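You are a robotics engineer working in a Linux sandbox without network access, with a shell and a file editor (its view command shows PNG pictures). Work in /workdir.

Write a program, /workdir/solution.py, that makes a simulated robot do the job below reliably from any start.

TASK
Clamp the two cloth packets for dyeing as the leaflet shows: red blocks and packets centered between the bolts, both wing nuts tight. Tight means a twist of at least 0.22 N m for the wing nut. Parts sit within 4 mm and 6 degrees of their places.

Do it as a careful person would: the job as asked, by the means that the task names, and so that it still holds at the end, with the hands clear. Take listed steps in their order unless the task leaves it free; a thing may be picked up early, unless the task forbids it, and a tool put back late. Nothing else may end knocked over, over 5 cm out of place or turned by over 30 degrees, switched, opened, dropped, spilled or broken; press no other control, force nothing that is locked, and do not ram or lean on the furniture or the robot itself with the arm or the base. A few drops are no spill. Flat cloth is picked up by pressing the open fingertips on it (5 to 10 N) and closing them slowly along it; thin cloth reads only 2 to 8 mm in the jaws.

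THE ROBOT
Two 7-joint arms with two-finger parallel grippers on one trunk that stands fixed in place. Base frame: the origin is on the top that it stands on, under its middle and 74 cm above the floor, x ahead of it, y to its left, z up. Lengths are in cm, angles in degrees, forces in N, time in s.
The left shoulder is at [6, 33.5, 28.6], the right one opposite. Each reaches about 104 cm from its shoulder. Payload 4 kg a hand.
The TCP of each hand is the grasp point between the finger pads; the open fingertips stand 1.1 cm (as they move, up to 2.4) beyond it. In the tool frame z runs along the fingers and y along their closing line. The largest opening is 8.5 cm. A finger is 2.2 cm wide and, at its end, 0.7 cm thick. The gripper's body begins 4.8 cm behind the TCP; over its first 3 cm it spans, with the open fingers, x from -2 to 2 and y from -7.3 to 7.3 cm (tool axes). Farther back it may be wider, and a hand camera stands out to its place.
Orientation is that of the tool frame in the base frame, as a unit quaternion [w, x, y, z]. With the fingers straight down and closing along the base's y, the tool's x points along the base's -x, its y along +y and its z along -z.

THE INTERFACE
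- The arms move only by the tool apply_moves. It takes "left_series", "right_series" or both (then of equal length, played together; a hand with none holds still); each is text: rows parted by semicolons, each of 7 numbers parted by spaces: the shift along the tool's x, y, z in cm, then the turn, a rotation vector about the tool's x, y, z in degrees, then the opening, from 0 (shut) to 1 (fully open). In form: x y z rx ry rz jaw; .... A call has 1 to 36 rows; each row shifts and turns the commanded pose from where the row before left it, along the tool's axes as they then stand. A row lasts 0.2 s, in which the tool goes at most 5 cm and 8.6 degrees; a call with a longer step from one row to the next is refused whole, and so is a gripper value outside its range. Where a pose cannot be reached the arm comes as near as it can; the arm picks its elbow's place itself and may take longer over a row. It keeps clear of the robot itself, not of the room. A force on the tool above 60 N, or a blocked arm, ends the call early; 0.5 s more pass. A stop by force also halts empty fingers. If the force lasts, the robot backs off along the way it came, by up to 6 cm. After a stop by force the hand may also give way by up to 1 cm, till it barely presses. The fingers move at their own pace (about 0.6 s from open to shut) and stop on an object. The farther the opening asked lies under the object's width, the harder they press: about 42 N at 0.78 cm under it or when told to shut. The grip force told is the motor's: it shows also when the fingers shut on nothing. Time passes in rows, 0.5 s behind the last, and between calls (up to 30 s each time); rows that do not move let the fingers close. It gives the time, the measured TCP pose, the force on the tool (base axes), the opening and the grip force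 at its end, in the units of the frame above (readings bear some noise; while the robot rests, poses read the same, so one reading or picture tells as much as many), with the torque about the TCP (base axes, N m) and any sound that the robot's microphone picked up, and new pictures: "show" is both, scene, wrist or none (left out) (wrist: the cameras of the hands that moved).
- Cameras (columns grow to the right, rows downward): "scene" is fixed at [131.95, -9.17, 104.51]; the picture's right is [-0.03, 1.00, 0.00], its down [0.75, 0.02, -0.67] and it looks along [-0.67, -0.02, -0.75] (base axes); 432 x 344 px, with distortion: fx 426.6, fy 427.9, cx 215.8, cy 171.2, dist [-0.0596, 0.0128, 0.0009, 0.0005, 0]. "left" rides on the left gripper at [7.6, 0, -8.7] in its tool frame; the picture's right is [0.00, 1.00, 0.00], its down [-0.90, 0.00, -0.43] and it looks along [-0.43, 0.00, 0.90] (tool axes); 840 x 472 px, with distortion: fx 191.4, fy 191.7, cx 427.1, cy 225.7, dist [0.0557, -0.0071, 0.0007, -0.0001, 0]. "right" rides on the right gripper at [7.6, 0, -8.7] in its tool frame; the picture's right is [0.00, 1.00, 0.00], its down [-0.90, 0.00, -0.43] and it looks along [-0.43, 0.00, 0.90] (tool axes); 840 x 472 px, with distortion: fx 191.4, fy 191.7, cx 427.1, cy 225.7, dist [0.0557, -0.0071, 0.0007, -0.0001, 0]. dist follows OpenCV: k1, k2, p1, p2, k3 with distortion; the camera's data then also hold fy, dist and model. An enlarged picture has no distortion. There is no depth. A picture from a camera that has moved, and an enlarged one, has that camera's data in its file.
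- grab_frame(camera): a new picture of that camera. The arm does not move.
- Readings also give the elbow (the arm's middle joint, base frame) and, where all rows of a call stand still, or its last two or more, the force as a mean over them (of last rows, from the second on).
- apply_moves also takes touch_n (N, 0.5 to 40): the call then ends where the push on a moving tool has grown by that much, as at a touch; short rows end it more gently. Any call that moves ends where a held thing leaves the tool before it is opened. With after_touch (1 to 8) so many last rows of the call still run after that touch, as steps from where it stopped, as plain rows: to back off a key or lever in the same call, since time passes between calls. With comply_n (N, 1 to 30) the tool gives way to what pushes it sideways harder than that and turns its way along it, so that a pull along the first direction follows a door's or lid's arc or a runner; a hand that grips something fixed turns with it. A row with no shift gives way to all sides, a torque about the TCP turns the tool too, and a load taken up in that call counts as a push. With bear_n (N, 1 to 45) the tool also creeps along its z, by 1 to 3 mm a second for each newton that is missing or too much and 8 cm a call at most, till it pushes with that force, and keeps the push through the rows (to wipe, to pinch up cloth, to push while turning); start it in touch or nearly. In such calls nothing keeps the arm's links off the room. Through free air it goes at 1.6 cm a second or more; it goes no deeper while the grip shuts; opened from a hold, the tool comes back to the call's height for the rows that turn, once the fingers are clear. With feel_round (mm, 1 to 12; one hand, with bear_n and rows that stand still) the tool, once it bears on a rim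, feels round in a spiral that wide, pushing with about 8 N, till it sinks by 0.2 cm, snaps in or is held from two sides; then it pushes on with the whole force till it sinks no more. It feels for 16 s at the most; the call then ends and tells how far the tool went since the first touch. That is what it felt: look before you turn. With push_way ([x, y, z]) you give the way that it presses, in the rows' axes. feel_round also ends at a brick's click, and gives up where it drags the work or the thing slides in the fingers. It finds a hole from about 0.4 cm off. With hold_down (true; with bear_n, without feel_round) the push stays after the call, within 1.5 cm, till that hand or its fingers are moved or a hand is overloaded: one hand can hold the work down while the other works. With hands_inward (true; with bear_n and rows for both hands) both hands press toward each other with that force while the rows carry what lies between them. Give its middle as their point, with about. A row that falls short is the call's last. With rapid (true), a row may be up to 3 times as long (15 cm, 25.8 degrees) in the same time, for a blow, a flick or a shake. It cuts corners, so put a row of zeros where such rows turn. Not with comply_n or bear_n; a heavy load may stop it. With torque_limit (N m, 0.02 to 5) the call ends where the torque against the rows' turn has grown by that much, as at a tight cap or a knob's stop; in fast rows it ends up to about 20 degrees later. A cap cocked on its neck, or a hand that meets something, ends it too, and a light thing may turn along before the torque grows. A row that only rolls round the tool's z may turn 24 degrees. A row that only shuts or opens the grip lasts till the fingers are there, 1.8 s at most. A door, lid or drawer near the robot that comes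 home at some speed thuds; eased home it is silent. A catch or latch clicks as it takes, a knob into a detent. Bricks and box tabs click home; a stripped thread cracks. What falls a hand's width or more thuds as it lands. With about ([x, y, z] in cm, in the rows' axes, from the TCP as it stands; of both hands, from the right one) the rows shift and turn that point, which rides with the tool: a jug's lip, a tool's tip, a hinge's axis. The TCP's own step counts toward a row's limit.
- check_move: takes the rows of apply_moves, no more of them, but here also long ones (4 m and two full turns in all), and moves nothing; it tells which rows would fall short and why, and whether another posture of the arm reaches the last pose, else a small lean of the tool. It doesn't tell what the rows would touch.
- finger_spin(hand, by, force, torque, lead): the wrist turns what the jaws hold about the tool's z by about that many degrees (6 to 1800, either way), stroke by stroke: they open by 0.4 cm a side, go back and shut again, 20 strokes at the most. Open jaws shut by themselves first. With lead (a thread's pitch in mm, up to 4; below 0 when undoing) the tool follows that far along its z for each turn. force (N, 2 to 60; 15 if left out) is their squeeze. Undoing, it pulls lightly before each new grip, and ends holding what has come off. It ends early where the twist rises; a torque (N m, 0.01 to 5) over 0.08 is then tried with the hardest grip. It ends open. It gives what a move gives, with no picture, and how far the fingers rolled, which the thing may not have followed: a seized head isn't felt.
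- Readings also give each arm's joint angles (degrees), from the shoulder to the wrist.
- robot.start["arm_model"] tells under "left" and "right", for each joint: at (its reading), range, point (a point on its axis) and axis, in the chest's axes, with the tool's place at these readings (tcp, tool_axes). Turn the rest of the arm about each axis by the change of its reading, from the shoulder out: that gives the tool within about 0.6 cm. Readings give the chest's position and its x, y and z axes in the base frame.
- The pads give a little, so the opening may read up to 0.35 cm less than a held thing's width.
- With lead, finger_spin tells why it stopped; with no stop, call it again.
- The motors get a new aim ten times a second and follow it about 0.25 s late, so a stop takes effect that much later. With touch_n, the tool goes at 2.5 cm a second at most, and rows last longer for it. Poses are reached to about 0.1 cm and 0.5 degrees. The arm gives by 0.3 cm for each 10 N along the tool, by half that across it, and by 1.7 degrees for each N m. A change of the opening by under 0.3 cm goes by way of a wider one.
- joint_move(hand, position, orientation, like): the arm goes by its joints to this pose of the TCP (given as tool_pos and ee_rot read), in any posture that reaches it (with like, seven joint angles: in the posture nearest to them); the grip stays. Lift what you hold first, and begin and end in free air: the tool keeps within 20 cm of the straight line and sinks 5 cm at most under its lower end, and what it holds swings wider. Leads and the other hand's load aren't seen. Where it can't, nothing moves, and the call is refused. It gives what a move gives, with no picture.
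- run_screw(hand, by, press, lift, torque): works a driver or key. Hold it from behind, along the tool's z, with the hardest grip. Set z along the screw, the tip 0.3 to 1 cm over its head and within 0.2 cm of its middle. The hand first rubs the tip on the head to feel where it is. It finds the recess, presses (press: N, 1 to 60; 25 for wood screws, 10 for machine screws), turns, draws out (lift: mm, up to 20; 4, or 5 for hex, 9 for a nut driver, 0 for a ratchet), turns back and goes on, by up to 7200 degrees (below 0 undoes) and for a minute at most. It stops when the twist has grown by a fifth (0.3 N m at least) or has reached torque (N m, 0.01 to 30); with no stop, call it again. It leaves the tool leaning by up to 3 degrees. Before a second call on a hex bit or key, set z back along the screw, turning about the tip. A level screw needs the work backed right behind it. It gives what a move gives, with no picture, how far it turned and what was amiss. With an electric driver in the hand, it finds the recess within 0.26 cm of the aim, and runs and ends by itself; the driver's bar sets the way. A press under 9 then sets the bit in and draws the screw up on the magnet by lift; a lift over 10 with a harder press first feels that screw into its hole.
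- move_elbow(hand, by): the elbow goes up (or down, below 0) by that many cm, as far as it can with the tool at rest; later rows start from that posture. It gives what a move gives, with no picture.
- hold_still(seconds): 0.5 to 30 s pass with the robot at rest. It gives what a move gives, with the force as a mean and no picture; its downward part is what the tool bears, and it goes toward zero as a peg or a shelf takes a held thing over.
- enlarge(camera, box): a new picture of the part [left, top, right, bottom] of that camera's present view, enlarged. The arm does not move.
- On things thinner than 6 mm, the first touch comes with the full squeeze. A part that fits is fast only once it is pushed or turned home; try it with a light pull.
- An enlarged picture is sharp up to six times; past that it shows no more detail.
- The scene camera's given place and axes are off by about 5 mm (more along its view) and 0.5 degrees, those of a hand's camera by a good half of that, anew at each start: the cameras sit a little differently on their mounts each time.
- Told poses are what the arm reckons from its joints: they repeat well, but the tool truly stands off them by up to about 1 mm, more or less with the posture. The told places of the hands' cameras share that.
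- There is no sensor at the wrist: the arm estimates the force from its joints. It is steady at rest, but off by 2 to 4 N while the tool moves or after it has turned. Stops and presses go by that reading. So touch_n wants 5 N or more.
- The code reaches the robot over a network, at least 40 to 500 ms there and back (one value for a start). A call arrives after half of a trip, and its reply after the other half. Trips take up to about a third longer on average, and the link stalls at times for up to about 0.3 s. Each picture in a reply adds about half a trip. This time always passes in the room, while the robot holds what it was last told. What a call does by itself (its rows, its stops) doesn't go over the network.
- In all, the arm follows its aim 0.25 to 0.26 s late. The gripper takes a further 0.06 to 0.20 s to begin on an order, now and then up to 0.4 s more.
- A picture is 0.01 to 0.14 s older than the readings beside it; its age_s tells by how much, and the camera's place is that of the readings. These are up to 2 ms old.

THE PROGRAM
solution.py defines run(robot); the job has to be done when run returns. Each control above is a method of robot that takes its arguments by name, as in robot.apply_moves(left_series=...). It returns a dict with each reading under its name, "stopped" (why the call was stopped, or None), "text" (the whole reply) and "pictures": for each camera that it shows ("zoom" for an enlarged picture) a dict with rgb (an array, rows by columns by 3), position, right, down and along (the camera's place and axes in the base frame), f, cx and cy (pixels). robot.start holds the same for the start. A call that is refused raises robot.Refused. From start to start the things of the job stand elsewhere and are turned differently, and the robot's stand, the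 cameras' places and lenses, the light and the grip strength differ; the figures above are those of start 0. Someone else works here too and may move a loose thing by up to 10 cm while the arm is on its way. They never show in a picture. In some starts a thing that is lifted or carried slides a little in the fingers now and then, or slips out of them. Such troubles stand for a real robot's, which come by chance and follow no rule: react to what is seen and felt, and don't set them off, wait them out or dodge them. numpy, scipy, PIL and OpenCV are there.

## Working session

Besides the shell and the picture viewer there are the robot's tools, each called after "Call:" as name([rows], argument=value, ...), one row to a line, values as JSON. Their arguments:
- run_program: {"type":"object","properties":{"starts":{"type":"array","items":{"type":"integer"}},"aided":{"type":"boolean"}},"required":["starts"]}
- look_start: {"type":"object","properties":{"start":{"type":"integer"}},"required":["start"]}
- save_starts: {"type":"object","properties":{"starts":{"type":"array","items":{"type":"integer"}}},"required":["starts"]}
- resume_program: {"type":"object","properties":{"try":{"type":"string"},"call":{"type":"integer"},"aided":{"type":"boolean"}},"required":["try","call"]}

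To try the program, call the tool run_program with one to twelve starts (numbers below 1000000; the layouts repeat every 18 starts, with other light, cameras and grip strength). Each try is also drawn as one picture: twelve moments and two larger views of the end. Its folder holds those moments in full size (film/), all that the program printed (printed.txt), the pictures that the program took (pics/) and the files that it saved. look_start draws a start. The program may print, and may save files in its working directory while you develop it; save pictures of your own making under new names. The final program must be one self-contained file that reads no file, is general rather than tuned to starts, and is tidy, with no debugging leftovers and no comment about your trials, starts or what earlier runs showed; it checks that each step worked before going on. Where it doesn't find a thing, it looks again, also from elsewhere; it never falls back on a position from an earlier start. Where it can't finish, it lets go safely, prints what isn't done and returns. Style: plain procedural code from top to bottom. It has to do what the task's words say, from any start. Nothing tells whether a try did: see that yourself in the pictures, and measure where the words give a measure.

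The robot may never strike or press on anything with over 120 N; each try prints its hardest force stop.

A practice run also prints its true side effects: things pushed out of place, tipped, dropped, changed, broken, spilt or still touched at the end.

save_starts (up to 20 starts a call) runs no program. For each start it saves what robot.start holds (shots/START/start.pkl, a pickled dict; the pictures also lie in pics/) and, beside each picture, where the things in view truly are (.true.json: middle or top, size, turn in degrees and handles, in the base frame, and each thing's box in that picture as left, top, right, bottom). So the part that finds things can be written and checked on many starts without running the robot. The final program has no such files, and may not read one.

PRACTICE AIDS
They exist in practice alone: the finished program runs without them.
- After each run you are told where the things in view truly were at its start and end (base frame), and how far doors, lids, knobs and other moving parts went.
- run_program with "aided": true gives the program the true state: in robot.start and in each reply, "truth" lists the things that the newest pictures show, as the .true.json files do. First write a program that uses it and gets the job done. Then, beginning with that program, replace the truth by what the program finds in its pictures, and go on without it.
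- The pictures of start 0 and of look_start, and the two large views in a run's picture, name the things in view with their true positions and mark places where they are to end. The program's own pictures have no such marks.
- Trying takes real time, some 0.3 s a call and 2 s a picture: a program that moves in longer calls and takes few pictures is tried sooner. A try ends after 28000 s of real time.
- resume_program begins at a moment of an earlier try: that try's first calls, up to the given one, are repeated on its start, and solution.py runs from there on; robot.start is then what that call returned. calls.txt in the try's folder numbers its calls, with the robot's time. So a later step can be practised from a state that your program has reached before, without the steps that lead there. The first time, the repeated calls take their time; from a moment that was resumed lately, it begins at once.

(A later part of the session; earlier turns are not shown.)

```bash
cd /workdir && cat src/c_task.py
```

```text
# ---------------------------------------------------------------- finding the clamp and the parts

def best_hand(part, goal):
    """The hand that reaches the part and its goal best; the working one if both do."""
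    def cost(hand):
        there = spare_reach(hand, at_height(part, 7.5) @ FINGERS_DOWN)
        back = spare_reach(hand, at_height(goal, CRUISE) @ FINGERS_DOWN)
        cramped = max(0, across(hand, part[:3, 3]) - 55) / 2
        return max(0, 1 - there) + 8 * (back < 1) + cramped + 0.5 * (hand not in state['working'])
    return min(HANDS, key=cost)


def over(hand, pose, angle, back, z=CRUISE):
    """The tool pose with this heading that stands back from the pose, but not behind the mat."""
    frame = upright([*pose[:2, 3], z], angle) @ shift(-back)
    if state['mat'] is not None:
        behind = max(0.0, between(state['mat'], frame)[1, 3] - MAT_HALF[1])
        frame = shift(*-behind * state['mat'][:3, 1]) @ frame
    return within_reach(hand, frame @ FINGERS_DOWN)


def crosswise(hand):
    """The heading across the clamp's base that points away from the hand's shoulder."""
    away = outward(hand, state['base'])
    return away + wrap(heading(state['base']) + 90 - away, 180)


def overviews(middle):
    """Pictures of the table from high over several places."""
    for along, turn in (0, 0), (20, 0), (-20, 0), (10, 70), (-10, -70):
        place = middle @ shift(along)
        hand = best_hand(place, place)
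        away = outward(hand, place)
        travel(hand, over(hand, place, away + wrap(heading(middle) + 90 - away, 180) + turn, 0, HIGH - 4))
        yield look(hand)


def surveys(middle):
    """Pictures of the table, one after another: from where the cameras are, then from elsewhere."""
    for camera in sorted(state['working']) + ['scene']:
        yield look(camera)
    yield from overviews(middle)


def bolt_end(view, side, reach):
    """The pose of a bolt's end, or of the bore of the nut on it, or None."""
    if side in state['nuts']:
        return find_circle(view, on_base(side * BOLT_X, state['nuts'][side] + KIT['nut'][3]), HOLE_RADIUS['nut'], reach)
    if side not in state['washers']:
        return find_circle(view, on_base(side * BOLT_X, BOLT_TOP), BOLT_END_RADIUS, reach)
    # The steel end barely shows against the steel washer, so the washer leads the way.
    washer = find_circle(view, on_base(side * BOLT_X, BAR_TOP + 0.1), KIT['washer'][2] / 2, reach)
    if washer is None:
        return None
    end = find_circle(view, at_height(washer, BOLT_TOP), BOLT_END_RADIUS, 0.1)
    return end if end is not None and apart(end, washer) < 0.13 else at_height(washer, BOLT_TOP)


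def fix_bolt(view, side):
    """Shifts the base's pose to where one bolt shows. Returns whether it does."""
    end = bolt_end(view, side, 0.8)
    if end is not None:
        state['base'] = shift(*(end - on_base(side * BOLT_X, 0))[:2, 3]) @ state['base']
    return end is not None


def fix_base(view, reach=0.8):
    """Takes the base's pose from its two bolts. Returns whether both show where they should."""
    ends = [bolt_end(view, side, reach) for side in (1, -1)]
    if ends[0] is None or ends[1] is None or abs(apart(*ends) - 2 * BOLT_X) > 0.4 * reach:
        return False
    state['base'] = upright([*(ends[0][:2, 3] + ends[1][:2, 3]) / 2, MAT_TOP], bearing(ends[1], ends[0]))
    return True


def adopt_base(view, near, half):
    """Takes the base's pose from its outline, if the picture shows it. Each bolt keeps its side."""
    for rough in spot(view, 'base', near, half)[:1]:
        pose = measure(view, 'base', rough)
        pose = rough if pose is None else pose
        state['base'] = upright(pose[:3, 3], heading(near) + wrap(heading(pose) - heading(near), 180))
        return True
    return False


def view_base(hand, turn=0, margin=1.0):
    """A picture of the clamp from above."""
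    travel(hand, over(hand, state['base'], crosswise(hand) + turn, 5))
    ends = box(on_base(0, BOLT_TOP), BOLT_X + margin + 1, margin + 1)
    return look_at(hand, np.vstack([box(state['base'], 11 + margin, 4.5 + margin, 0, 2.2), ends]))


def sight_base(hand):
    """Looks down on the clamp and renews its pose; looks round for it if it has been moved."""
    view = view_base(hand)
    if fix_base(view):
        return view
    last = state['base']
    for survey in surveys(last):
        if adopt_base(survey, last, 20):
            view = view_base(hand, margin=3)
            if adopt_base(view, state['base'], 3) and fix_base(view):
                return view
    state['base'] = last
    raise RuntimeError('the bolts are not to be seen')


def calibrate(hand):
    """Finds how the hand's camera truly sits, from three views of the ring and the bolts' ends."""
    marks = np.array([[0, 0, BASE_TOP], [BOLT_X, 0, BOLT_TOP], [-BOLT_X, 0, BOLT_TOP]]) - [0, 0, MAT_TOP]
    sightings = []
    for turn in 55, 0, -55, -25, 25:
        view = view_base(hand, turn, margin=1.5 if sightings else 3.5)
        if not adopt_base(view, state['base'], 4):
            return False
        ring = find_circle(view, on_base(0, BASE_TOP), RING_RADIUS, 1.2)
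        for mark, found in zip(marks, (ring, bolt_end(view, 1, 1.2), bolt_end(view, -1, 1.2))):
            if found is not None:
                sightings.append((view, mark, project(view, found[:3, 3])))
        if len(sightings) < 9:
            continue
        give, start = np.array([0.4, 0.4, 0.4, 0.4, 0.4, 0.4, 2, 2, 5]), state['base']

        def misses(values):
            mount, (x, y, angle) = shift(*(values * give)[:6]), (values * give)[6:]
            errors = []
            for seen, mark, pixel in sightings:
                point = transform(start @ shift(x, y, rz=angle), mark)
                scale = np.linalg.norm(point - seen['told'][:3, 3]) / seen['f']
                errors += list((project(dict(seen, pose=seen['told'] @ mount), point) - pixel) * scale)
            return np.array(errors)

        rough = least_squares(lambda values: np.r_[misses(values) / 0.02, values], np.zeros(9), loss='soft_l1').x
        best = least_squares(lambda values: np.r_[misses(values) / 0.02, values], rough, loss='cauchy').x
        if (np.abs(misses(best)) < 0.05).sum() >= 17:
            state['mount'][hand] = shift(*(best * give)[:6])
            x, y, angle = (best * give)[6:]
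            state['base'] = start @ shift(x, y, rz=angle)
            return True
    return False


def find_base():
    """Finds the clamp's base and calibrates the cameras of both hands on it."""
    middle = upright([52, 0, MAT_TOP], 90)
    waiting = list(HANDS)
    for view in surveys(middle):
        if adopt_base(view, middle, 40):
            while waiting and calibrate(waiting[0]):
                waiting.pop(0)
            if not waiting:
                return
    raise RuntimeError('the base of the clamp is not to be found')


def find_mat():
    """Finds the mat's middle and axes, with y toward the robot, where the leaflet stands."""
    points = grid(upright(state['base'][:3, 3]), 60, 0.4)
    for view in overviews(state['base']):
        mask = cv2.morphologyEx(np.uint8(shows(view, 'mat', points) > 0.5), cv2.MORPH_OPEN, np.ones((4, 4)))
        count, labels, sizes, _ = cv2.connectedComponentsWithStats(mask)
        patches = [index for index in range(1, count) if sizes[index, -1] > sizes[1:, -1].max() / 4]
        if patches:
            middle, sides, angle = cv2.minAreaRect(np.float32(points[np.isin(labels, patches)][:, :2]))
            if np.abs(np.sort(sides)[::-1] - 2 * MAT_HALF).max() < 5:
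                mat = upright([*middle, MAT_TOP], angle + 90 * (sides[0] < sides[1]))
                state['mat'] = mat @ shift(rz=180 * (mat[:2, 1] @ middle > 0))
                return
    raise RuntimeError('the mat is not to be found')


def on_stick(view, washer):
    """Whether wood shows right beside the washer."""
    beside = transform(washer, [circle(radius) for radius in (1.5, 1.7, 1.9)])
    return shows(view, 'wood', beside).mean() > 0.06


def examine(hand, kind, guess):
    """Looks straight down on a loose part. Returns its kind as it lies, its pose and the picture, or None."""
    _, length, width, _ = KIT[kind]
    for _ in range(2):
        away = outward(hand, guess)
        angle = away if kind in ROUND else away + wrap(heading(guess) + 90 * (kind == 'bar') - away, 180)
        travel(hand, over(hand, guess, angle, CAMERA_X))
        view = look_at(hand, box(guess, length / 2 + 5, width / 2 + 5))
        roughs = sorted(spot(view, kind, guess, 4, loose=True), key=lambda pose: apart(pose, guess))
        for rough, shape in itertools.product(roughs, ('fallen nut', kind) if kind == 'nut' else [kind]):
            rough = at_height(rough, MAT_TOP if off_mat(rough[:3, 3]) < 1 else 0)
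            if kind == 'washer' and on_stick(view, rough):
                rough = at_height(rough, STICK_TOP)
            part = measure(view, shape, rough)
            if part is not None:
                break
        else:
            return None
        if apart(part, guess) < 2.5:
            break
        guess = part
    return shape, part, view


def guesses(kind):
    """Rough poses of a loose part from one picture after another. Those beside the mat come last."""
    beside = []
    for view in surveys(state['mat']):
        roughs = spot(view, kind, state['mat'], 52, loose=True)
        yield from [rough for rough in roughs if off_mat(rough[:3, 3]) < 0][:2]
        fresh = [rough for rough in roughs if all(apart(rough, other) > 4 for other in beside)]
        beside += [rough for rough in fresh if off_mat(rough[:3, 3]) >= 0]
    yield from beside


def find_loose(kind, goal, guess):
    """Finds a part on the table. Returns the hand for it and what examine tells of it."""
    for rough in itertools.chain([] if guess is None else [guess], guesses(kind)):
        hand = best_hand(rough, goal)
        found = examine(hand, kind, rough)
        if found:
            return (hand, *found)
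    raise LookupError('no %s is to be found' % kind)


def find_on_clamp(hand, kind, level, side):
    """The pose of the part on the clamp, or None if it is not there."""
    if side:
        for _ in range(2):
            bolt = on_base(side * BOLT_X, BOLT_TOP)
            travel(hand, over(hand, bolt, outward(hand, bolt), CAMERA_X))
            view = look_at(hand, box(bolt, 4.5, 4.5))
            part = measure(view, kind, at_height(bolt, level), 3.5 if kind == 'washer' else 0.9)
            if part is not None:
                return part if kind == 'nut' else upright(part[:3, 3], bearing(bolt, part))
            sight_base(hand)
            if apart(bolt, on_base(side * BOLT_X, 0)) < 0.5:
                break
        return None
    view = sight_base(hand)
    if kind == 'bar':
        pose, share = fit(view, 'rgb', bodies(kind), holes(kind), on_base(0, level), (0.2, 0.2, 0, 0, 0, 2), (0.4, 0.2))
        return pose if share > 0.4 else None
    for rough in spot(view, kind, on_base(0, level), 5):
        part = measure(view, kind, rough)
        if part is not None:
            return part
    return None


# ---------------------------------------------------------------- picking and placing

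def clearance(pose, width):
    """How far the hand at this pose, with what it holds, stays from the clamp and the leaflet."""
    balls = [(0, side * y, z, radius) for side in (-1, 1) for y, z, radius in
             ((width / 2 + 0.6, -0.5, 1.2), (width / 2 + 1.3, -3.2, 1.8), (4.7, -8, 2.1))]
    balls += [(0, 0, -8.5, 3.8), (CAMERA_X, 0, -10, 3.0), (0, 0, -15, 4.6), (0, 0, -22, 4.6), (0, 0, -WRIST_TO_TCP, 6)]
    if state['held']:
        kind, held = state['held']
        underside = itertools.product(np.linspace(-0.5, 0.5, 15) * KIT[kind][1], (-width / 2, 0, width / 2), [0])
        balls += [(*point, 0) for point in transform(held, list(underside))]
    middles, radii = transform(pose, np.array(balls)[:, :3]), np.array(balls)[:, 3]
    x, y, z = transform(np.linalg.inv(at_height(state['base'], 0)), middles).T
    blocks = [(abs(x) - 11, abs(y) - 4.5, z - BASE_TOP),
              (abs(x) - (10.2 if state['top'] > 10 else 5.2), abs(y) - 2.6, z - state['top']),
              (abs(abs(x) - BOLT_X) - 0.4, abs(y) - 0.4, z - BOLT_TOP)]
    gaps = [np.linalg.norm(np.maximum(block, 0), axis=0) for block in blocks]
    gaps.append(0.9 * (MAT_HALF[1] + 2.5 - transform(np.linalg.inv(state['mat']), middles)[:, 1]) + 0.43 * z)
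    return (np.min(gaps, axis=0) - radii).min()


def lies_flat(kind, part):
    return kind == 'washer' and abs(part[2, 3] - STICK_TOP) > 0.1


def plan_grasp(hand, kind, part, view):
    """The best tool pose and opening to take the part: in reach, clear of its neighbours, upright."""
    _, length, width, _ = KIT[kind]
    wide = width + (2.0 if length > 3 else 1.6)
    tips = part[2, 3] + {'bar': 0.05, 'washer': -0.6, 'fallen nut': 0.1}.get(kind, 0.2)
    turns = {'block': range(0, 360, 15), 'nut': (-FLAT_ANGLE, 180 - FLAT_ANGLE)}.get(kind, (0, 180))
    alongs = (0, -1.5, 1.5, -3, 3) if kind == 'bar' else (0,)
    leans = list(itertools.product((0, -6, 6, -12, 12, -20, 20, -30, 30), (0, -4, 4, -8, 8)))
    if lies_flat(kind, part):
        # Level fingertips ride over a washer that lies flat; the corners of leaning ones catch it.
        wide, tips, turns, alongs, leans = width + 0.6, part[2, 3] + 0.3, range(0, 360, 15), (-0.75,), [(8, 0)]
    elif kind == 'washer':
        part = upright(part[:3, 3], heading(state['mat']) + 90)
    elif kind == 'block' and view is None:
        part = upright(part[:3, 3], heading(state['base']))
    x, y = np.meshgrid(np.linspace(-1.4, 1.4, 9), np.linspace(width / 2 + 0.45, wide / 2 + 1.1, 7))
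    fingers = np.vstack([np.dstack([x, side * y, 0 * x]) for side in (-1, 1)])
    if view is not None:
        ground = view['mat'] if part[2, 3] else view['white']
        taken = cv2.morphologyEx(1 - ground, cv2.MORPH_OPEN, np.ones((5, 5)))
    options = []
    for turn, along in itertools.product(turns, alongs):
        frame = part @ shift(rz=turn) @ shift(along)
        cost, best_pitch = abs(along) + abs(swing(hand, frame)) / 90 + 50 * (abs(swing(hand, frame)) > 150), 0
        if kind == 'fallen nut':
            cost, best_pitch = (cost + 12, 0) if turn else (cost, LEAN_BEFORE)
        if view is not None:
            cost += 40 * sample(taken, project(view, transform(frame, fingers))).mean()
        for pitch, roll in leans:
            drop = 1.1 * np.sin(np.radians(abs(pitch))) + width / 2 * np.sin(np.radians(abs(roll)))
            pivot = at_height(frame, tips + 0.7 * drop + 0.5) @ shift(rx=roll, ry=pitch)
            pose = pivot @ FINGERS_DOWN @ shift(z=0.5 - tip_depth(width))
            short = max(0, -spare_reach(hand, pose), -spare_reach(hand, shift(z=3.5) @ pose))
            tight = max(0, 0.3 - clearance(pose, wide)) if view is not None else max(0, abs(wrap(turn, 180)) - 1)
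            awry = abs(pitch - best_pitch) / 4 + abs(roll) / 2 + 3 * (pitch != best_pitch or roll != 0)
< truncated lines 310-433 >
...   return laid


def carry(hand, goal, side):
    """Takes the held part low to the clamp's side, and from there no higher than needed to the goal."""
    def free(poses):
        return list(itertools.takewhile(lambda pose: clearance(pose, opening(hand)) > 0.9, poses))

    corner = state['aim'][hand]
    x, y, _ = between(state['base'], corner)[:3, 3]
    if abs(x) > 12 or abs(y) > 6:
        beside = goal.copy()
        beside[:3, 3] = *transform(state['base'], [side * BOLT_X, np.sign(y) * 10.5, 0])[:2], corner[2, 3]
        corner = ([corner] + free(line(hand, corner, within_reach(hand, beside), 2)))[-1]
    for z in np.arange(max(goal[2, 3], corner[2, 3]), CRUISE + 2):
        raised = [within_reach(hand, at_height(pose, z)) for pose in (corner, goal)]
        way = line(hand, *raised, 1.5)
        if len(free(way)) == len(way):
            break
    move(hand, corner, *raised, goal, stride=3)


def seat(hand, held, goal):
    """Lowers the held part onto the goal from just over whatever it has to pass."""
    kind = state['held'][0]
    start = at_height(goal, BOLT_TOP + 0.6 if kind in HOLE_RADIUS else goal[2, 3] + 1.4) @ np.linalg.inv(held)
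    move(hand, shift(z=0.6) @ start, start, stride=2)
    for _ in range(2):
        settle(hand, start, 0.045 if kind in HOLE_RADIUS else 0.07)
        lower(hand, (tool(hand) @ held)[2, 3] - goal[2, 3] + 0.6, 8 if kind == 'bar' else 6)
        if (tool(hand) @ held)[2, 3] < goal[2, 3] + 0.6:
            return
        move(hand, start, stride=1)
    raise RuntimeError('the %s does not go down to its place' % kind)


def offer(hand, kind, level, side):
    """Carries the held part to where the camera sees both it and a bolt.

    Returns the heading that the part is to have on the clamp, and the side of that bolt.
    """
    away = outward(hand, on_base(side * BOLT_X, level))
    if side:
        angle, near, aside = away + (125 + FLAT_ANGLE) * (kind == 'nut'), side, shift(-4, 1.5 * (kind == 'nut'))
    else:
        angle = away + wrap(heading(state['base']) - away, 180)
        near = 1 if abs(wrap(angle - heading(state['base']))) < 90 else -1
        aside = shift(y=4 * near * np.sign(between(state['base'], tool(hand))[1, 3]) * (kind == 'bar'))
    waiting = upright(on_base(side * BOLT_X, BOLT_TOP + 1.2 if kind in HOLE_RADIUS else level + 2)[:3, 3], angle)
    carry(hand, within_reach(hand, waiting @ aside @ np.linalg.inv(state['held'][1])), side)
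    return angle, near


def put_on(hand, kind, level, side):
    """Brings the held part to its place on the clamp and lets go once it rests there."""
    _, length, width, height = KIT[kind]
    angle, near = offer(hand, kind, level, side)
    pose = tool(hand) @ state['held'][1]
    view = look_at(hand, np.vstack([box(pose, max(length / 2, 2) + 0.8, width / 2 + 0.6, -0.5, height + 1),
                                    box(on_base(near * BOLT_X, BOLT_TOP), 1.3, 1.3)]))
    pose = measure_held(view, kind, pose) if abs(opening(hand) - width) < 0.3 else None
    if pose is None:
        raise RuntimeError('the %s has shifted in the fingers' % kind)
    held = between(tool(hand), pose)
    state['held'] = (kind, held)
    if tilt(held) > {'nut': 6, 'washer': 40}.get(kind, 15):
        raise RuntimeError('the %s sits askew in the fingers' % kind)
    if not fix_bolt(view, near):
        raise RuntimeError('the bolt is no longer where it was')
    if tilt(held) < 3 or side:
        held = shift(*held[:3, 3]) @ FINGERS_DOWN @ shift(rz=heading(FINGERS_DOWN @ held))

    seat(hand, held, upright(on_base(side * BOLT_X, level)[:3, 3], angle))
    if kind == 'nut':
        start_nut(hand, held)
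    release(hand, NUT_OPENING if kind == 'nut' else width + 1.4)


def in_place(kind, part, goal):
    turned = kind not in ROUND and abs(wrap(heading(part) - heading(goal), 180)) > 3
    return not turned and apart(part, goal) < {'washer': 0.35, 'nut': 0.5}.get(kind, 0.22)


def install(kind, level, side, carried=False):
    """Fetches one part and puts it in its place, till a look at the clamp shows it there."""
    guess, offered, troubled = None, False, False
    for _ in range(14):
        try:
            if troubled:
                guess, troubled = let_go(), False
            goal, shape, part, view = on_base(side * BOLT_X, level), kind, None, None
            if carried:
                hand = best_hand(goal, goal)
                part = find_on_clamp(hand, kind, level, side)
                goal, carried = on_base(side * BOLT_X, level), False
            if part is None:
                if kind == 'bar' and offered:
                    install(*UNDER_BAR, carried=True)
                hand, shape, part, view = find_loose(kind, goal, guess)
            elif in_place(kind, part, goal):
                return
            if kind == 'bar':
                sight_base(hand)
            held = pick(hand, shape, part, view)
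            askew = (tilt(held) > 2 and kind != 'washer') or opening(hand) > KIT[kind][2] + 0.15
            if shape == 'fallen nut':
                guess = stand_up(hand)
            elif askew or spare_reach(hand, at_height(goal, CRUISE) @ FINGERS_DOWN) < 0:
                guess = set_down(hand)
            else:
                carried, offered, guess = True, True, None
                put_on(hand, kind, level, side)
        except (RuntimeError, state['robot'].Refused) as trouble:
            print('Trying again:', trouble)
            troubled = True
    raise RuntimeError('the %s could not be put in its place' % kind)


# ---------------------------------------------------------------- the wing nuts

def rolls(pose, angle, stride, width):
    """A course that rolls the hand about its own axis; above 0 it screws a nut down."""
    turns = np.linspace(0, angle, int(abs(angle) / stride - 1e-6) + 2)[1:]
    return [(pose @ shift(rz=turn), width) for turn in turns]


def start_nut(hand, held):
    """Turns the held nut about its own axis, pressing lightly, so that the thread takes it."""
    axis, height = shift(*held[:2, 3]), tool(hand)[2, 3]
    course = [(pose @ np.linalg.inv(axis), 0) for pose, _ in rolls(state['aim'][hand] @ axis, 250, 8, 0)]
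    if play(hand, course, bear_n=4) or tool(hand)[2, 3] < height - 0.5:
        raise RuntimeError('the nut does not start on its bolt')


def reach_nut(hand, side):
    """Brings the open hand round the nut on this bolt."""
    rough = on_base(side * BOLT_X, state['nuts'][side])
    travel(hand, over(hand, rough, outward(hand, rough), CAMERA_X))
    above = look_at(hand, box(rough, 3, 3, 1, 1))
    nut = measure(above, 'nut', rough)
    if nut is None:
        raise RuntimeError('a nut does not show on its bolt')
    middle = outward(hand, nut) + 20
    angle = middle + wrap(heading(nut) - FLAT_ANGLE - middle, 180)
    travel(hand, over(hand, nut, angle, 0, CRUISE - 1), NUT_OPENING)

    # The rays from two places meet at the bore. Its height only checks the count of the turns.
    bore = nut @ shift(z=KIT['nut'][3])
    aside = look_at(hand, box(bore, 2, 2))
    second = find_circle(aside, bore, HOLE_RADIUS['nut'], 0.6)
    if second is None:
        raise RuntimeError('a nut does not show on its bolt')
    eyes = [view['pose'][:3, 3] for view in (above, aside)]
    rays = [found[:3, 3] - eye for found, eye in zip((bore, second), eyes)]
    shares = np.linalg.lstsq(np.column_stack([rays[0], -rays[1]]), eyes[1] - eyes[0], rcond=None)[0]
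    x, y, z = (eyes[0] + shares[0] * rays[0] + eyes[1] + shares[1] * rays[1]) / 2 - [0, 0, KIT['nut'][3]]
    if abs(z - state['nuts'][side]) > 0.22:
        state['nuts'][side] = np.clip(z, NUT_LOW, BOLT_TOP)
    state['base'] = shift(*[x, y] - rough[:2, 3]) @ state['base']

    grasp = upright([x, y, state['nuts'][side] + 0.4 + tip_depth(KIT['nut'][2])], angle) @ FINGERS_DOWN
    settle(hand, at_height(grasp, CRUISE - 1), 0.1)
    if lower(hand, tool(hand)[2, 3] - grasp[2, 3], 8, stride=0.4) and tool(hand)[2, 3] > grasp[2, 3] + 0.3:
        raise RuntimeError('the fingers met something beside a nut')
    settle(hand, grasp, 0.07)


def grip_nut(hand, width):
    """Shuts the fingers round the nut's hub to this width, half a turn further back if the wrist has run out."""
    aim, course = state['aim'][hand], []
    if swing(hand, aim) < -75:
        course = [(aim, NUT_OPENING)] + rolls(aim, -180, 22.5, NUT_OPENING)
        aim = course[-1][0]
        course.append((aim, NUT_OPENING))
    if play(hand, course + [(aim, width)]) or not 1.2 < opening(hand) < max(width, KIT['nut'][2]) + 0.4:
        raise RuntimeError('the fingers did not close well on a nut')


def run_down(side):
    """Spins the nut down till it is just over its washer, counting the turns.

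    The fingers stay ajar and only push the wings round; a firm grip would drag the loose clamp about.
    """
    bolt = on_base(side * BOLT_X, BOLT_TOP)
    hand = best_hand(bolt, bolt)
    for _ in range(4):
        reach_nut(hand, side)
        angle = (state['nuts'][side] - NUT_LOW) / PITCH * 360
        if angle < 10:
            return
        while angle > 5:
            grip_nut(hand, NUT_AJAR)
            aim = state['aim'][hand]
            stroke = min(angle, swing(hand, aim) + 90)
            lowered = aim @ shift(z=PITCH * stroke / 360)
            if play(hand, [(lowered, NUT_AJAR)] + rolls(lowered, stroke, 20, NUT_AJAR)):
                raise RuntimeError('a nut does not turn freely')
            state['nuts'][side] -= PITCH * stroke / 360
            angle -= stroke
        release(hand, NUT_OPENING)
    raise RuntimeError('a nut does not run down its bolt')


def torque(hand):
    """The torque about the vertical that the tool bears at rest."""
    return np.mean([call('hold_still', seconds=0.5)[hand + '_wrist_torque'][2] for _ in range(2)])


def hold_base(hand, side):
    """Presses the loose base down at one end. The hand leans away from the bar and from the other arm."""
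    sight_base(hand)
    end, nut = on_base(side * 9.8, BASE_TOP + 0.7), on_base(-side * BOLT_X, 0)
    end = end @ shift(rz=90 if between(state['mat'], end)[1, 1] < 0 else -90)
    far, near = (end @ shift(way * 3.8) @ shift(ry=lean) @ shift(-way * 1.1, 0, tip_depth(0)) @ FINGERS_DOWN
                 for way, lean in ((1, 20), (-1, -35)))
    shoulder = upright(state['shoulder'][hand])
    pose = far if apart(end, shoulder) < apart(nut, shoulder) and spare_reach(hand, far) > 2 else near
    travel(hand, pose @ shift(z=-3), 0)
    move(hand, pose, stride=1.5)
    lower(hand, 1.2, 6, stride=0.2)
    downward = [round(float(value), 3) for value in -tool(hand)[2, :3]]
    play(hand, [(state['aim'][hand], 0)] * 5, bear_n=12, push_way=downward, hold_down=True)
    if abs(tool(hand)[2, 3] - pose[2, 3] + 0.7) > 0.45:
        raise RuntimeError('the fingers do not rest on the base')


def turn_nut(hand, side, most):
    """Turns the nut in steps, by this angle at the most. Returns whether it is tight.

    The torque reading drifts as the wrist turns, so the twist is taken from how far the reading
    falls when the fingers open.
    """
    reach_nut(hand, side)
    step = 15
    while step > 0:
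        grip_nut(hand, 0)
        stopped = play(hand, rolls(state['aim'][hand], step, 2.5, 0), torque_limit=TWIST_LIMIT)
        held = torque(hand)
        set_opening(hand, NUT_OPENING)
        twist = held - torque(hand)
        if twist > (TWIST / 2 if stopped else TWIST):
            return True
        most -= step
        step = min(most, 10 if stopped else 20 if twist > 0.15 else 35)
    return False


def tighten(side, most):
    """Turns one nut while the other hand holds the base. Returns whether it is tight."""
    hand, helper = HANDS if on_base(side, 0)[1, 3] > state['base'][1, 3] else HANDS[::-1]
    try:
        hold_base(helper, -side)
        state['working'].discard(helper)
        return turn_nut(hand, side, most)
    finally:
        state['working'].add(helper)
        move(helper, shift(z=0.8) @ state['aim'][helper] @ shift(z=-3), stride=1.5)
        let_go()


def keep_trying(step, *arguments):
    """Does a step at the clamp; after a mishap it finds the clamp anew and repeats the step."""
    for _ in range(3):
        try:
            return step(*arguments)
        except (RuntimeError, state['robot'].Refused) as trouble:
            print('Trying again:', trouble)
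            let_go()
            sight_base(best_hand(state['base'], state['base']))
    return step(*arguments)


def tighten_both():
    """Turns the nuts in turn till one after the other proves tight.

    Neither may run far ahead: a tilted bar squeezes the upper block out of its place.
    """
    other_tight = False
    for index, side in enumerate((-1, 1) * 8):
        tight = keep_trying(tighten, side, 120 if index else 60)
        if tight and other_tight:
            return
        other_tight = tight
    raise RuntimeError('the nuts do not come tight')


# ---------------------------------------------------------------- the job

def set_up(robot):
    """Fills the state from the robot's first readings."""
    start = robot.start
    state.clear()
    state.update(robot=robot, now=dict(start), working=set(HANDS), held=None, base=None, mat=None, top=BASE_TOP,
                 washers=set(), nuts={}, aim={}, jaw={}, shoulder={}, wrist_way={}, lens={}, mount={}, mat_tone={})
    for hand in HANDS:
        arm = start['arm_model'][hand]
        state['shoulder'][hand] = np.add(start['chest position'], np.dot(arm['point'][1], start['chest axes']))
        state['wrist_way'][hand] = -np.sign(np.dot(arm['axis'][6], arm['tool_axes'][2]))
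        state['aim'][hand], state['jaw'][hand], state['mount'][hand] = tool(hand), FULL_OPENING, np.eye(4)
        view = as_view(start['pictures'][hand], hand)
        state['lens'][hand] = dict(view, in_tool=between(tool(hand), view['told']))


def run(robot):
    """Stacks the parts in the leaflet's order, tightens the nuts and takes the hands clear."""
    set_up(robot)
    to_do = [kind for kind, _, _ in STEPS] + ['tightening the nuts']
    try:
        for hand in HANDS:
            park(hand)
        find_base()
        find_mat()
        for kind, level, side in STEPS:
            install(kind, level, side)
            state['top'] = max(state['top'], level + KIT[kind][3])
            if kind == 'washer':
                state['washers'].add(side)
            if kind == 'nut':
                state['nuts'][side] = NUT_STARTED
                keep_trying(run_down, side)
            to_do.pop(0)
        tighten_both()
        print('Done: the packets are clamped and both wing nuts are tight.')
    except (RuntimeError, LookupError, robot.Refused) as trouble:
        print('Gave up: %s. Not done: %s.' % (trouble, ', '.join(to_do)))
    try:
        let_go()
        for hand in sorted(state['working']):
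            park(hand)
    except (RuntimeError, robot.Refused) as trouble:
        print('The hands could not be taken clear:', trouble)
```

```bash
cd /workdir && cat src/a_base.py
```

```text
"""Clamps two cloth packets for dyeing, in the order that the leaflet shows.

Lengths are in cm, angles in degrees. A pose is a 4 x 4 matrix in the robot's base frame. A part's
frame lies in the middle of its underside, with x along its length. A step that goes wrong raises
RuntimeError; the hand then lets go, looks for the part anew and tries again.
"""
import itertools

import cv2
import numpy as np
from scipy.ndimage import gaussian_filter1d
from scipy.optimize import least_squares
from scipy.spatial.transform import Rotation

# The kit: colour, length, width and height of each part (of a wing nut: its hub).
KIT = {
    'base': ('wood', 22.0, 9.0, 2.2),
    'block': ('red', 4.55, 4.55, 1.3),
    'white packet': ('white', 10.2, 5.15, 1.6),
    'yellow packet': ('yellow', 10.2, 5.15, 1.6),
    'bar': ('wood', 20.4, 4.0, 1.6),
    'washer': ('white', 2.4, 2.4, 0.2),
    'nut': ('yellow', 1.54, 1.54, 1.1),
    'fallen nut': ('yellow', 2.05, 3.85, 1.5),
}
ROUND = ('block', 'washer', 'nut')
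MAT_HALF = np.array([43.0, 16.5])
MAT_TOP, STICK_TOP, BASE_TOP, BAR_TOP, BOLT_TOP = 1.1, 1.9, 3.3, 10.7, 11.8
BOLT_X, BOLT_END_RADIUS, RING_RADIUS = 8.0, 0.31, 2.4
HOLE_RADIUS = {'bar': 0.48, 'washer': 0.44, 'nut': 0.425}
WING = [(0.6, 0.3), (1.7, 0.6), (1.97, 1.75), (1.75, 2.05), (1.15, 2.05), (0.6, 1.15)]
FLAT_ANGLE = 22.5       # from a nut's wings to the nearest flat of its hub
PITCH = 0.125
LEAN_BEFORE, LEAN_AFTER = 30, 62        # the hand leans one way, then the other, to stand a fallen nut up
NUT_OPENING = 5.4       # lets the fingers pass round the wings
NUT_AJAR = 2.3          # leaves the hub free but still catches the wings
TWIST = 0.42            # N m that a nut must bear, with a margin over what is asked
TWIST_LIMIT = 0.9       # N m at which the turning stops at once

# The leaflet's steps: the part, the height that it rests at, and its bolt (0: between the bolts).
STEPS = [('block', 3.3, 0), ('white packet', 4.6, 0), ('yellow packet', 6.2, 0), ('block', 7.8, 0),
         ('bar', 9.1, 0), ('washer', BAR_TOP, 1), ('washer', BAR_TOP, -1), ('nut', 11.7, 1), ('nut', 11.7, -1)]
UNDER_BAR = STEPS[3]
NUT_STARTED, NUT_LOW = 11.56, 10.94     # a nut's height once the thread has taken it, and over its washer

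# Tones as log(red / green) and log(green / blue), counted from the tone of the mat.
TONES = {'mat': (0.02, 0.01), 'white': (0.24, 0.25), 'wood': (0.43, 0.50), 'yellow': (0.35, 0.85),
         'red': (1.05, 0.41)}

HANDS = ('left', 'right')
ARM_REACH, WRIST_TO_TCP, FULL_OPENING = 73.0, 31.0, 8.5
CAMERA_X, CAMERA_Z = 7.6, -8.7
CRUISE, HIGH = 18.0, 33.0
EASY_POSTURE = [0, 25, 0, 85, 0, 70, 0]
FINGERS_DOWN = np.diag([1.0, -1.0, -1.0, 1.0])

state = {}


# ---------------------------------------------------------------- geometry

def wrap(angle, period=360):
    return (angle + period / 2) % period - period / 2


def shift(x=0.0, y=0.0, z=0.0, rx=0.0, ry=0.0, rz=0.0):
    """The pose made of a shift and a rotation vector."""
    pose = np.eye(4)
    pose[:3, :3] = Rotation.from_rotvec([rx, ry, rz], degrees=True).as_matrix()
    pose[:3, 3] = x, y, z
    return pose


def numbers(pose):
    """The shift and the rotation vector of a pose."""
    return np.r_[pose[:3, 3], Rotation.from_matrix(pose[:3, :3]).as_rotvec(degrees=True)]


def between(first, second):
    """The second pose in the frame of the first."""
    return np.linalg.inv(first) @ second


def transform(pose, points):
    return np.asarray(points) @ pose[:3, :3].T + pose[:3, 3]


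def heading(pose):
    return np.degrees(np.arctan2(pose[1, 0], pose[0, 0]))


def tilt(pose):
    return np.degrees(np.arccos(min(1.0, abs(pose[2, 2]))))


def apart(first, second):
    """The distance of two poses over the table."""
    return np.linalg.norm(first[:2, 3] - second[:2, 3])


def bearing(first, second):
    """The direction from one pose to another."""
    x, y, _ = second[:3, 3] - first[:3, 3]
    return np.degrees(np.arctan2(y, x))


def upright(point, angle=0.0):
    return shift(*point, rz=angle)


def at_height(pose, z):
    return shift(z=z - pose[2, 3]) @ pose


def straightened(pose, z):
    """The tool pose at height z, with the fingers straight down."""
    return upright([*pose[:2, 3], z], heading(pose)) @ FINGERS_DOWN


def on_base(x, z):
    """The pose on the long axis of the clamp's base, x from its middle, at height z."""
    return at_height(state['base'] @ shift(x), z)


def off_mat(points):
    """How far the points lie outside the mat; below 0 on it."""
    return (abs(transform(np.linalg.inv(state['mat']), points)[..., :2]) - MAT_HALF).max(axis=-1)


# ---------------------------------------------------------------- arms

def call(name, **arguments):
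    reply = getattr(state['robot'], name)(**arguments)
    state['now'].update(reply)
    return reply


def tool(hand):
    """The measured pose of the TCP."""
    w, x, y, z = state['now'][hand + '_ee_rot']
    return shift(*state['now'][hand + '_tool_pos'], *Rotation.from_quat([x, y, z, w]).as_rotvec(degrees=True))


def opening(hand):
    return state['now'][hand + '_grip_width']


def tip_depth(width):
    """How far the fingertips stand beyond the TCP at this opening."""
    return np.sqrt(5.7 ** 2 - (width / 2 - 0.55) ** 2) - 3.28


def outward(hand, pose):
    """The direction from the hand's shoulder to the pose."""
    return bearing(upright(state['shoulder'][hand]), pose)


def across(hand, points):
    """How far the arm turns toward the other one to reach these points; far across it meets the trunk."""
    x, y, _ = np.moveaxis(points - state['shoulder'][hand], -1, 0)
    return np.degrees(np.arctan2(-np.sign(state['shoulder'][hand][1]) * y, x))


def swing(hand, pose):
    """How far the camera's side of the hand is turned from outward; the wrist ends near 180."""
    return wrap(heading(pose) - outward(hand, pose))


def spare_reach(hand, pose):
    """How much farther out over the table the arm could bring this tool pose.

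    A low wrist gets less reach, for it would lay the upper arm on the leaflet.
    """
    wrist = pose[:3, 3] - WRIST_TO_TCP * pose[:3, 2] - state['shoulder'][hand]
    reach = ARM_REACH - 0.3 * max(0.0, 8 - wrist[2])
    return np.sqrt(max(0.0, reach ** 2 - wrist[2] ** 2)) - np.linalg.norm(wrist[:2])


def within_reach(hand, pose):
    """The tool pose, drawn toward the shoulder as far as the arm needs it."""
    wrist = pose[:2, 3] - WRIST_TO_TCP * pose[:2, 2] - state['shoulder'][hand][:2]
    return shift(*wrist / np.linalg.norm(wrist) * min(0.0, spare_reach(hand, pose))) @ pose


def play(hand, course, **options):
    """Runs the hand through (pose, opening) pairs, a row each. Returns why it stopped, or None."""
    for first in range(0, len(course), 36):
        aim, rows = state['aim'][hand], []
        for pose, width in course[first:first + 36]:
            row = np.round(numbers(between(aim, pose)), 2)
            aim = aim @ shift(*row)
            rows.append(' '.join('%.2f' % value for value in row) + ' %.3f' % min(1.0, width / FULL_OPENING))
            state['jaw'][hand] = width
        stopped = call('apply_moves', **{hand + '_series': ';'.join(rows)}, **options)['stopped']
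        miss = numbers(between(aim, tool(hand)))
        if np.linalg.norm(miss[3:]) > 2:
            aim = tool(hand)
        elif stopped or 'bear_n' in options or np.linalg.norm(miss[:3]) > 0.4:
            aim = aim @ shift(*miss[:3])
        state['aim'][hand] = aim
        if stopped:
            return stopped
    return None


def line(hand, start, goal, stride):
    """Poses from start to goal, a row apart, on the way round that the wrist allows."""
    joint = state['wrist_way'][hand] * state['now'][hand + '_joint angles'][6]
    begin = swing(hand, start)
    if start is state['aim'][hand]:
        begin = joint + wrap(begin - joint)
    turn = swing(hand, goal) - begin + wrap(outward(hand, goal) - outward(hand, start))
    lean = numbers(between(shift(rz=turn) @ start, goal))[3:]
    way = goal[:3, 3] - start[:3, 3]
    count = int(max(np.linalg.norm(way) / stride, (abs(turn) + np.linalg.norm(lean)) / 8.3)) + 1
    poses = []
    for share in np.arange(1, count + 1) / count:
        pose = shift(rz=turn * share) @ start @ shift(0, 0, 0, *lean * share)
        pose[:3, 3] = start[:3, 3] + way * share
        poses.append(pose)
    return poses


def move(hand, *goals, width=None, stride=4.5):
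    """Moves through free air by way of these poses, with a pause at each corner."""
    start, poses = state['aim'][hand], []
    for goal in goals:
        if np.abs(numbers(between(start, goal))).max() > 0.01 or goal is goals[-1]:
            poses += poses[-1:] + line(hand, start, goal, stride)
            start = goal
    stopped = play(hand, [(pose, state['jaw'][hand] if width is None else width) for pose in poses])
    if stopped:
        raise RuntimeError('a move was stopped: ' + stopped)
    miss = numbers(between(goals[-1], tool(hand)))
    if np.linalg.norm(miss[:3]) > 2 or np.linalg.norm(miss[3:]) > 10:
        raise RuntimeError('a move fell short')


def set_opening(hand, width):
    play(hand, [(state['aim'][hand], width)] * 2)


def settle(hand, goal, tolerance):
    """Nudges the hand, ever more gently, till it measures right over the goal."""
    for gain in 0.8, 0.7, 0.5, 0.5, 0.4, 0.4, 0.3:
        error = goal[:3, 3] - tool(hand)[:3, 3]
        turn = wrap(heading(goal) - heading(tool(hand)))
        if np.hypot(np.linalg.norm(error[:2]), 0.07 * turn) < tolerance:
            return
        aim = state['aim'][hand]
        nudged = shift(rz=gain * turn) @ aim
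        nudged[:3, 3] = aim[:3, 3] + gain * error
        move(hand, nudged)
    if apart(goal, tool(hand)) > 0.3:
        raise RuntimeError('the arm does not reach its place')


def lower(hand, depth, force, stride=0.1):
    """Goes straight down by depth (below 0: up), or till the hand meets this force."""
    aim = state['aim'][hand]
    poses = [shift(z=-z) @ aim for z in np.linspace(0, depth, int(abs(depth) / stride) + 2)[1:]]
    return play(hand, [(pose, state['jaw'][hand]) for pose in poses], touch_n=force)


def way_up(hand, z):
    """The pose over the hand, at height z or higher."""
    aim = state['aim'][hand]
    return within_reach(hand, at_height(aim, max(z, aim[2, 3])))


def wound_up(hand, limit):
    """Whether the shoulder and the upper arm have turned far against each other."""
    joints = state['now'][hand + '_joint angles']
    return max(abs(joints[0]), abs(joints[2])) > limit


def raise_elbow(hand):
    """Lifts an elbow that has sunk to one side, away from the leaflet."""
    if abs(state['now'][hand + '_joint angles'][2]) > 40:
        call('move_elbow', hand=hand, by=15)


def park(hand):
    """Takes the hand up and out to its own side, high enough to pass over the leaflet."""
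    x, y, _ = state['shoulder'][hand]
    rest = upright([x + 43, y + np.sign(y) * 12, HIGH], np.sign(y) * 15) @ FINGERS_DOWN
    start = way_up(hand, CRUISE)
    move(hand, start, within_reach(hand, straightened(start, HIGH)), rest)
    if wound_up(hand, 60):
        turn = np.roll(Rotation.from_matrix(rest[:3, :3]).as_quat(), 1)
        call('joint_move', hand=hand, position=rest[:3, 3].tolist(), orientation=turn.tolist(), like=EASY_POSTURE)
        state['aim'][hand] = tool(hand)
    state['working'].discard(hand)


def travel(hand, goal, width=None):
    """Goes up, across and down to the goal, once the other hand is out of the way."""
    for other in state['working'] - {hand}:
        park(other)
    if wound_up(hand, 120) and not state['held']:
        park(hand)
    state['working'].add(hand)
    start = way_up(hand, CRUISE)
    above = within_reach(hand, at_height(goal, max(start[2, 3], goal[2, 3])))
    move(hand, start, above, within_reach(hand, goal), width=width, stride=3.5 if state['held'] else 4.5)
    raise_elbow(hand)
```

```bash
cd /workdir && sed -n 305,440p src/c_task.py
```

```text
            pivot = at_height(frame, tips + 0.7 * drop + 0.5) @ shift(rx=roll, ry=pitch)
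            pose = pivot @ FINGERS_DOWN @ shift(z=0.5 - tip_depth(width))
            short = max(0, -spare_reach(hand, pose), -spare_reach(hand, shift(z=3.5) @ pose))
            tight = max(0, 0.3 - clearance(pose, wide)) if view is not None else max(0, abs(wrap(turn, 180)) - 1)
            awry = abs(pitch - best_pitch) / 4 + abs(roll) / 2 + 3 * (pitch != best_pitch or roll != 0)
            options.append((cost + awry + 30 * short + 20 * tight, pose))
    return min(options, key=lambda option: option[0])[1], wide


def still_there(hand, kind, part):
    """Whether the part still lies under the hand that hovers over it."""
    _, length, width, height = KIT[kind]
    view = look_at(hand, box(part, length / 2 + 2, width / 2 + 2, 0, height))
    if kind == 'fallen nut':
        return shows(view, 'yellow', transform(part, [circle(0.3, 1.0, -0.55)])).mean() > 0.5
    check = measure(view, kind, part)
    return check is not None and apart(check, part) < 0.6


def pick(hand, kind, part, view):
    """Takes the part. Returns its pose in the tool's frame."""
    _, length, width, _ = KIT[kind]
    grasp, wide = plan_grasp(hand, kind, part, view)
    hover = shift(z=3.5) @ grasp
    travel(hand, hover, wide)
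    if not still_there(hand, kind, part):
        raise RuntimeError('the %s is no longer where it was' % kind)
    settle(hand, hover, 0.08 if length < 3 else 0.15)
    lower(hand, tool(hand)[2, 3] - grasp[2, 3], 8, stride=0.4)
    if tool(hand)[2, 3] > grasp[2, 3] + 0.45:
        raise RuntimeError('the fingers met something beside the %s' % kind)
    if lies_flat(kind, part):
        lower(hand, 0.9, 5)
    set_opening(hand, width - 0.38 if lies_flat(kind, part) else 0)
    if not width - 0.26 < opening(hand) < width + 0.6:
        raise RuntimeError('the fingers did not close well on the %s' % kind)
    x, _, z = between(tool(hand), part)[:3, 3]
    lean = numbers(FINGERS_DOWN @ between(grasp, upright(part[:3, 3], heading(grasp))))[4]
    turn = {'nut': FLAT_ANGLE, 'fallen nut': 180 * (grasp[:3, 0] @ part[:3, 0] < 0)}.get(kind, 0)
    held = shift(x, 0, z) @ FINGERS_DOWN @ shift(ry=lean) @ shift(rz=turn)
    if lower(hand, -0.9, 10, stride=0.4):
        raise RuntimeError('the %s does not come free' % kind)
    state['held'] = (kind, held)
    move(hand, within_reach(hand, shift(z=max(1.6, 4 - part[2, 3])) @ state['aim'][hand]), stride=1.5)
    return held


def release(hand, width):
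    set_opening(hand, width)
    state['held'] = None


def free_place(hand):
    """A pose for the held part on a free piece of the mat, within easy reach."""
    kind, held = state['held']
    move(hand, way_up(hand, CRUISE), stride=3)
    start = tool(hand) @ held
    points = grid(upright(state['base'][:3, 3]), 40, 0.5)
    local = transform(np.linalg.inv(state['base']), points)
    far = {name: np.linalg.norm(points[..., :2] - state['shoulder'][name][:2], axis=2) for name in HANDS}
    cost = (0.1 * np.linalg.norm(points - start[:3, 3], axis=2) + 0.5 * np.maximum(0, across(hand, points) - 42)
            + 3 * np.maximum(0, far[hand] - 68) + 0.5 * np.maximum(0, 45 - far[hand])
            + 0.3 * np.maximum(0, np.maximum(*far.values()) - 68)
            + 3 * np.maximum(0, np.minimum(19 - abs(local[..., 0]), 11 - abs(local[..., 1]))))
    options = []
    for view in look(hand), look('scene'):
        free = cv2.morphologyEx(shows(view, 'mat', points), cv2.MORPH_CLOSE, np.ones((2, 2), np.uint8))
        for turn in (0,) if kind in ROUND else (0, -15, 15, -30, 30, -45, 45):
            room = mean_under(free, footprint(kind, heading(start) + turn, 0.5) < 3)
            total = cost + abs(turn) / 30 + 100 * (1 - room)
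            index = np.unravel_index(total.argmin(), total.shape)
            options.append((total[index], upright(points[index], heading(start) + turn)))
    return min(options, key=lambda option: option[0])[1]


def set_down(hand):
    """Lays the held part on a free piece of the mat and returns that place."""
    kind, held = state['held']
    place = free_place(hand)
    travel(hand, shift(z=3) @ place @ np.linalg.inv(held))
    lower(hand, 3.6, 6, stride=0.2)
    release(hand, KIT[kind][2] + 2)
    move(hand, way_up(hand, CRUISE))
    return place


def stand_up(hand):
    """Sets the held fallen nut down, tipped so far that it drops onto its hub. Returns that place.

    Where the hand's camera would come to lie underneath, the nut is only turned for a better hold.
    """
    held = state['held'][1]
    place = free_place(hand)
    tipping = held[0, 0] > 0
    wing_tips = shift(*transform(held, [0.45, 0, 0.6]))

    def leaning(turn, lean):
        return place @ shift(z=1.8, rz=turn) @ shift(ry=lean) @ FINGERS_DOWN @ np.linalg.inv(wing_tips)

    def cost(pose):
        wrist = pose @ shift(z=-WRIST_TO_TCP)
        cramped = max(0, 38 - apart(wrist, upright(state['shoulder'][hand]))) + max(0, across(hand, wrist[:3, 3]) - 42)
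        short = max(0, 8 - spare_reach(hand, pose), 3 - spare_reach(hand, at_height(pose, CRUISE)))
        return 20 * max(0, 3 - clearance(pose, 6)) + cramped + 5 * short + abs(abs(swing(hand, pose)) - 70) / 15

    turn = min(range(0, 360, 10), key=lambda turn: cost(leaning(turn, -LEAN_AFTER if tipping else LEAN_BEFORE)))
    pose = leaning(turn, -LEAN_AFTER) if tipping else leaning(turn + 180, 0)
    travel(hand, straightened(pose, CRUISE))
    move(hand, at_height(pose, CRUISE), stride=3)
    raise_elbow(hand)
    move(hand, shift(z=2) @ pose, stride=3)
    lower(hand, 3.5, 6, stride=0.15)
    release(hand, KIT['fallen nut'][2] + 2)
    away = state['aim'][hand] @ shift(z=-3)
    move(hand, away, at_height(away, CRUISE), straightened(pose, CRUISE), stride=3)
    return place


def let_go():
    """Frees the working hand after a mishap and lifts it clear. Returns where it laid a part."""
    laid = None
    for hand in sorted(state['working']):
        if state['held'] and opening(hand) > 0.5:
            laid = set_down(hand)
        elif state['jaw'][hand] < 2.2:
            release(hand, opening(hand) + 1.5)
        state['held'] = None
        move(hand, way_up(hand, CRUISE))
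    return laid


def carry(hand, goal, side):
    """Takes the held part low to the clamp's side, and from there no higher than needed to the goal."""
    def free(poses):
        return list(itertools.takewhile(lambda pose: clearance(pose, opening(hand)) > 0.9, poses))
```

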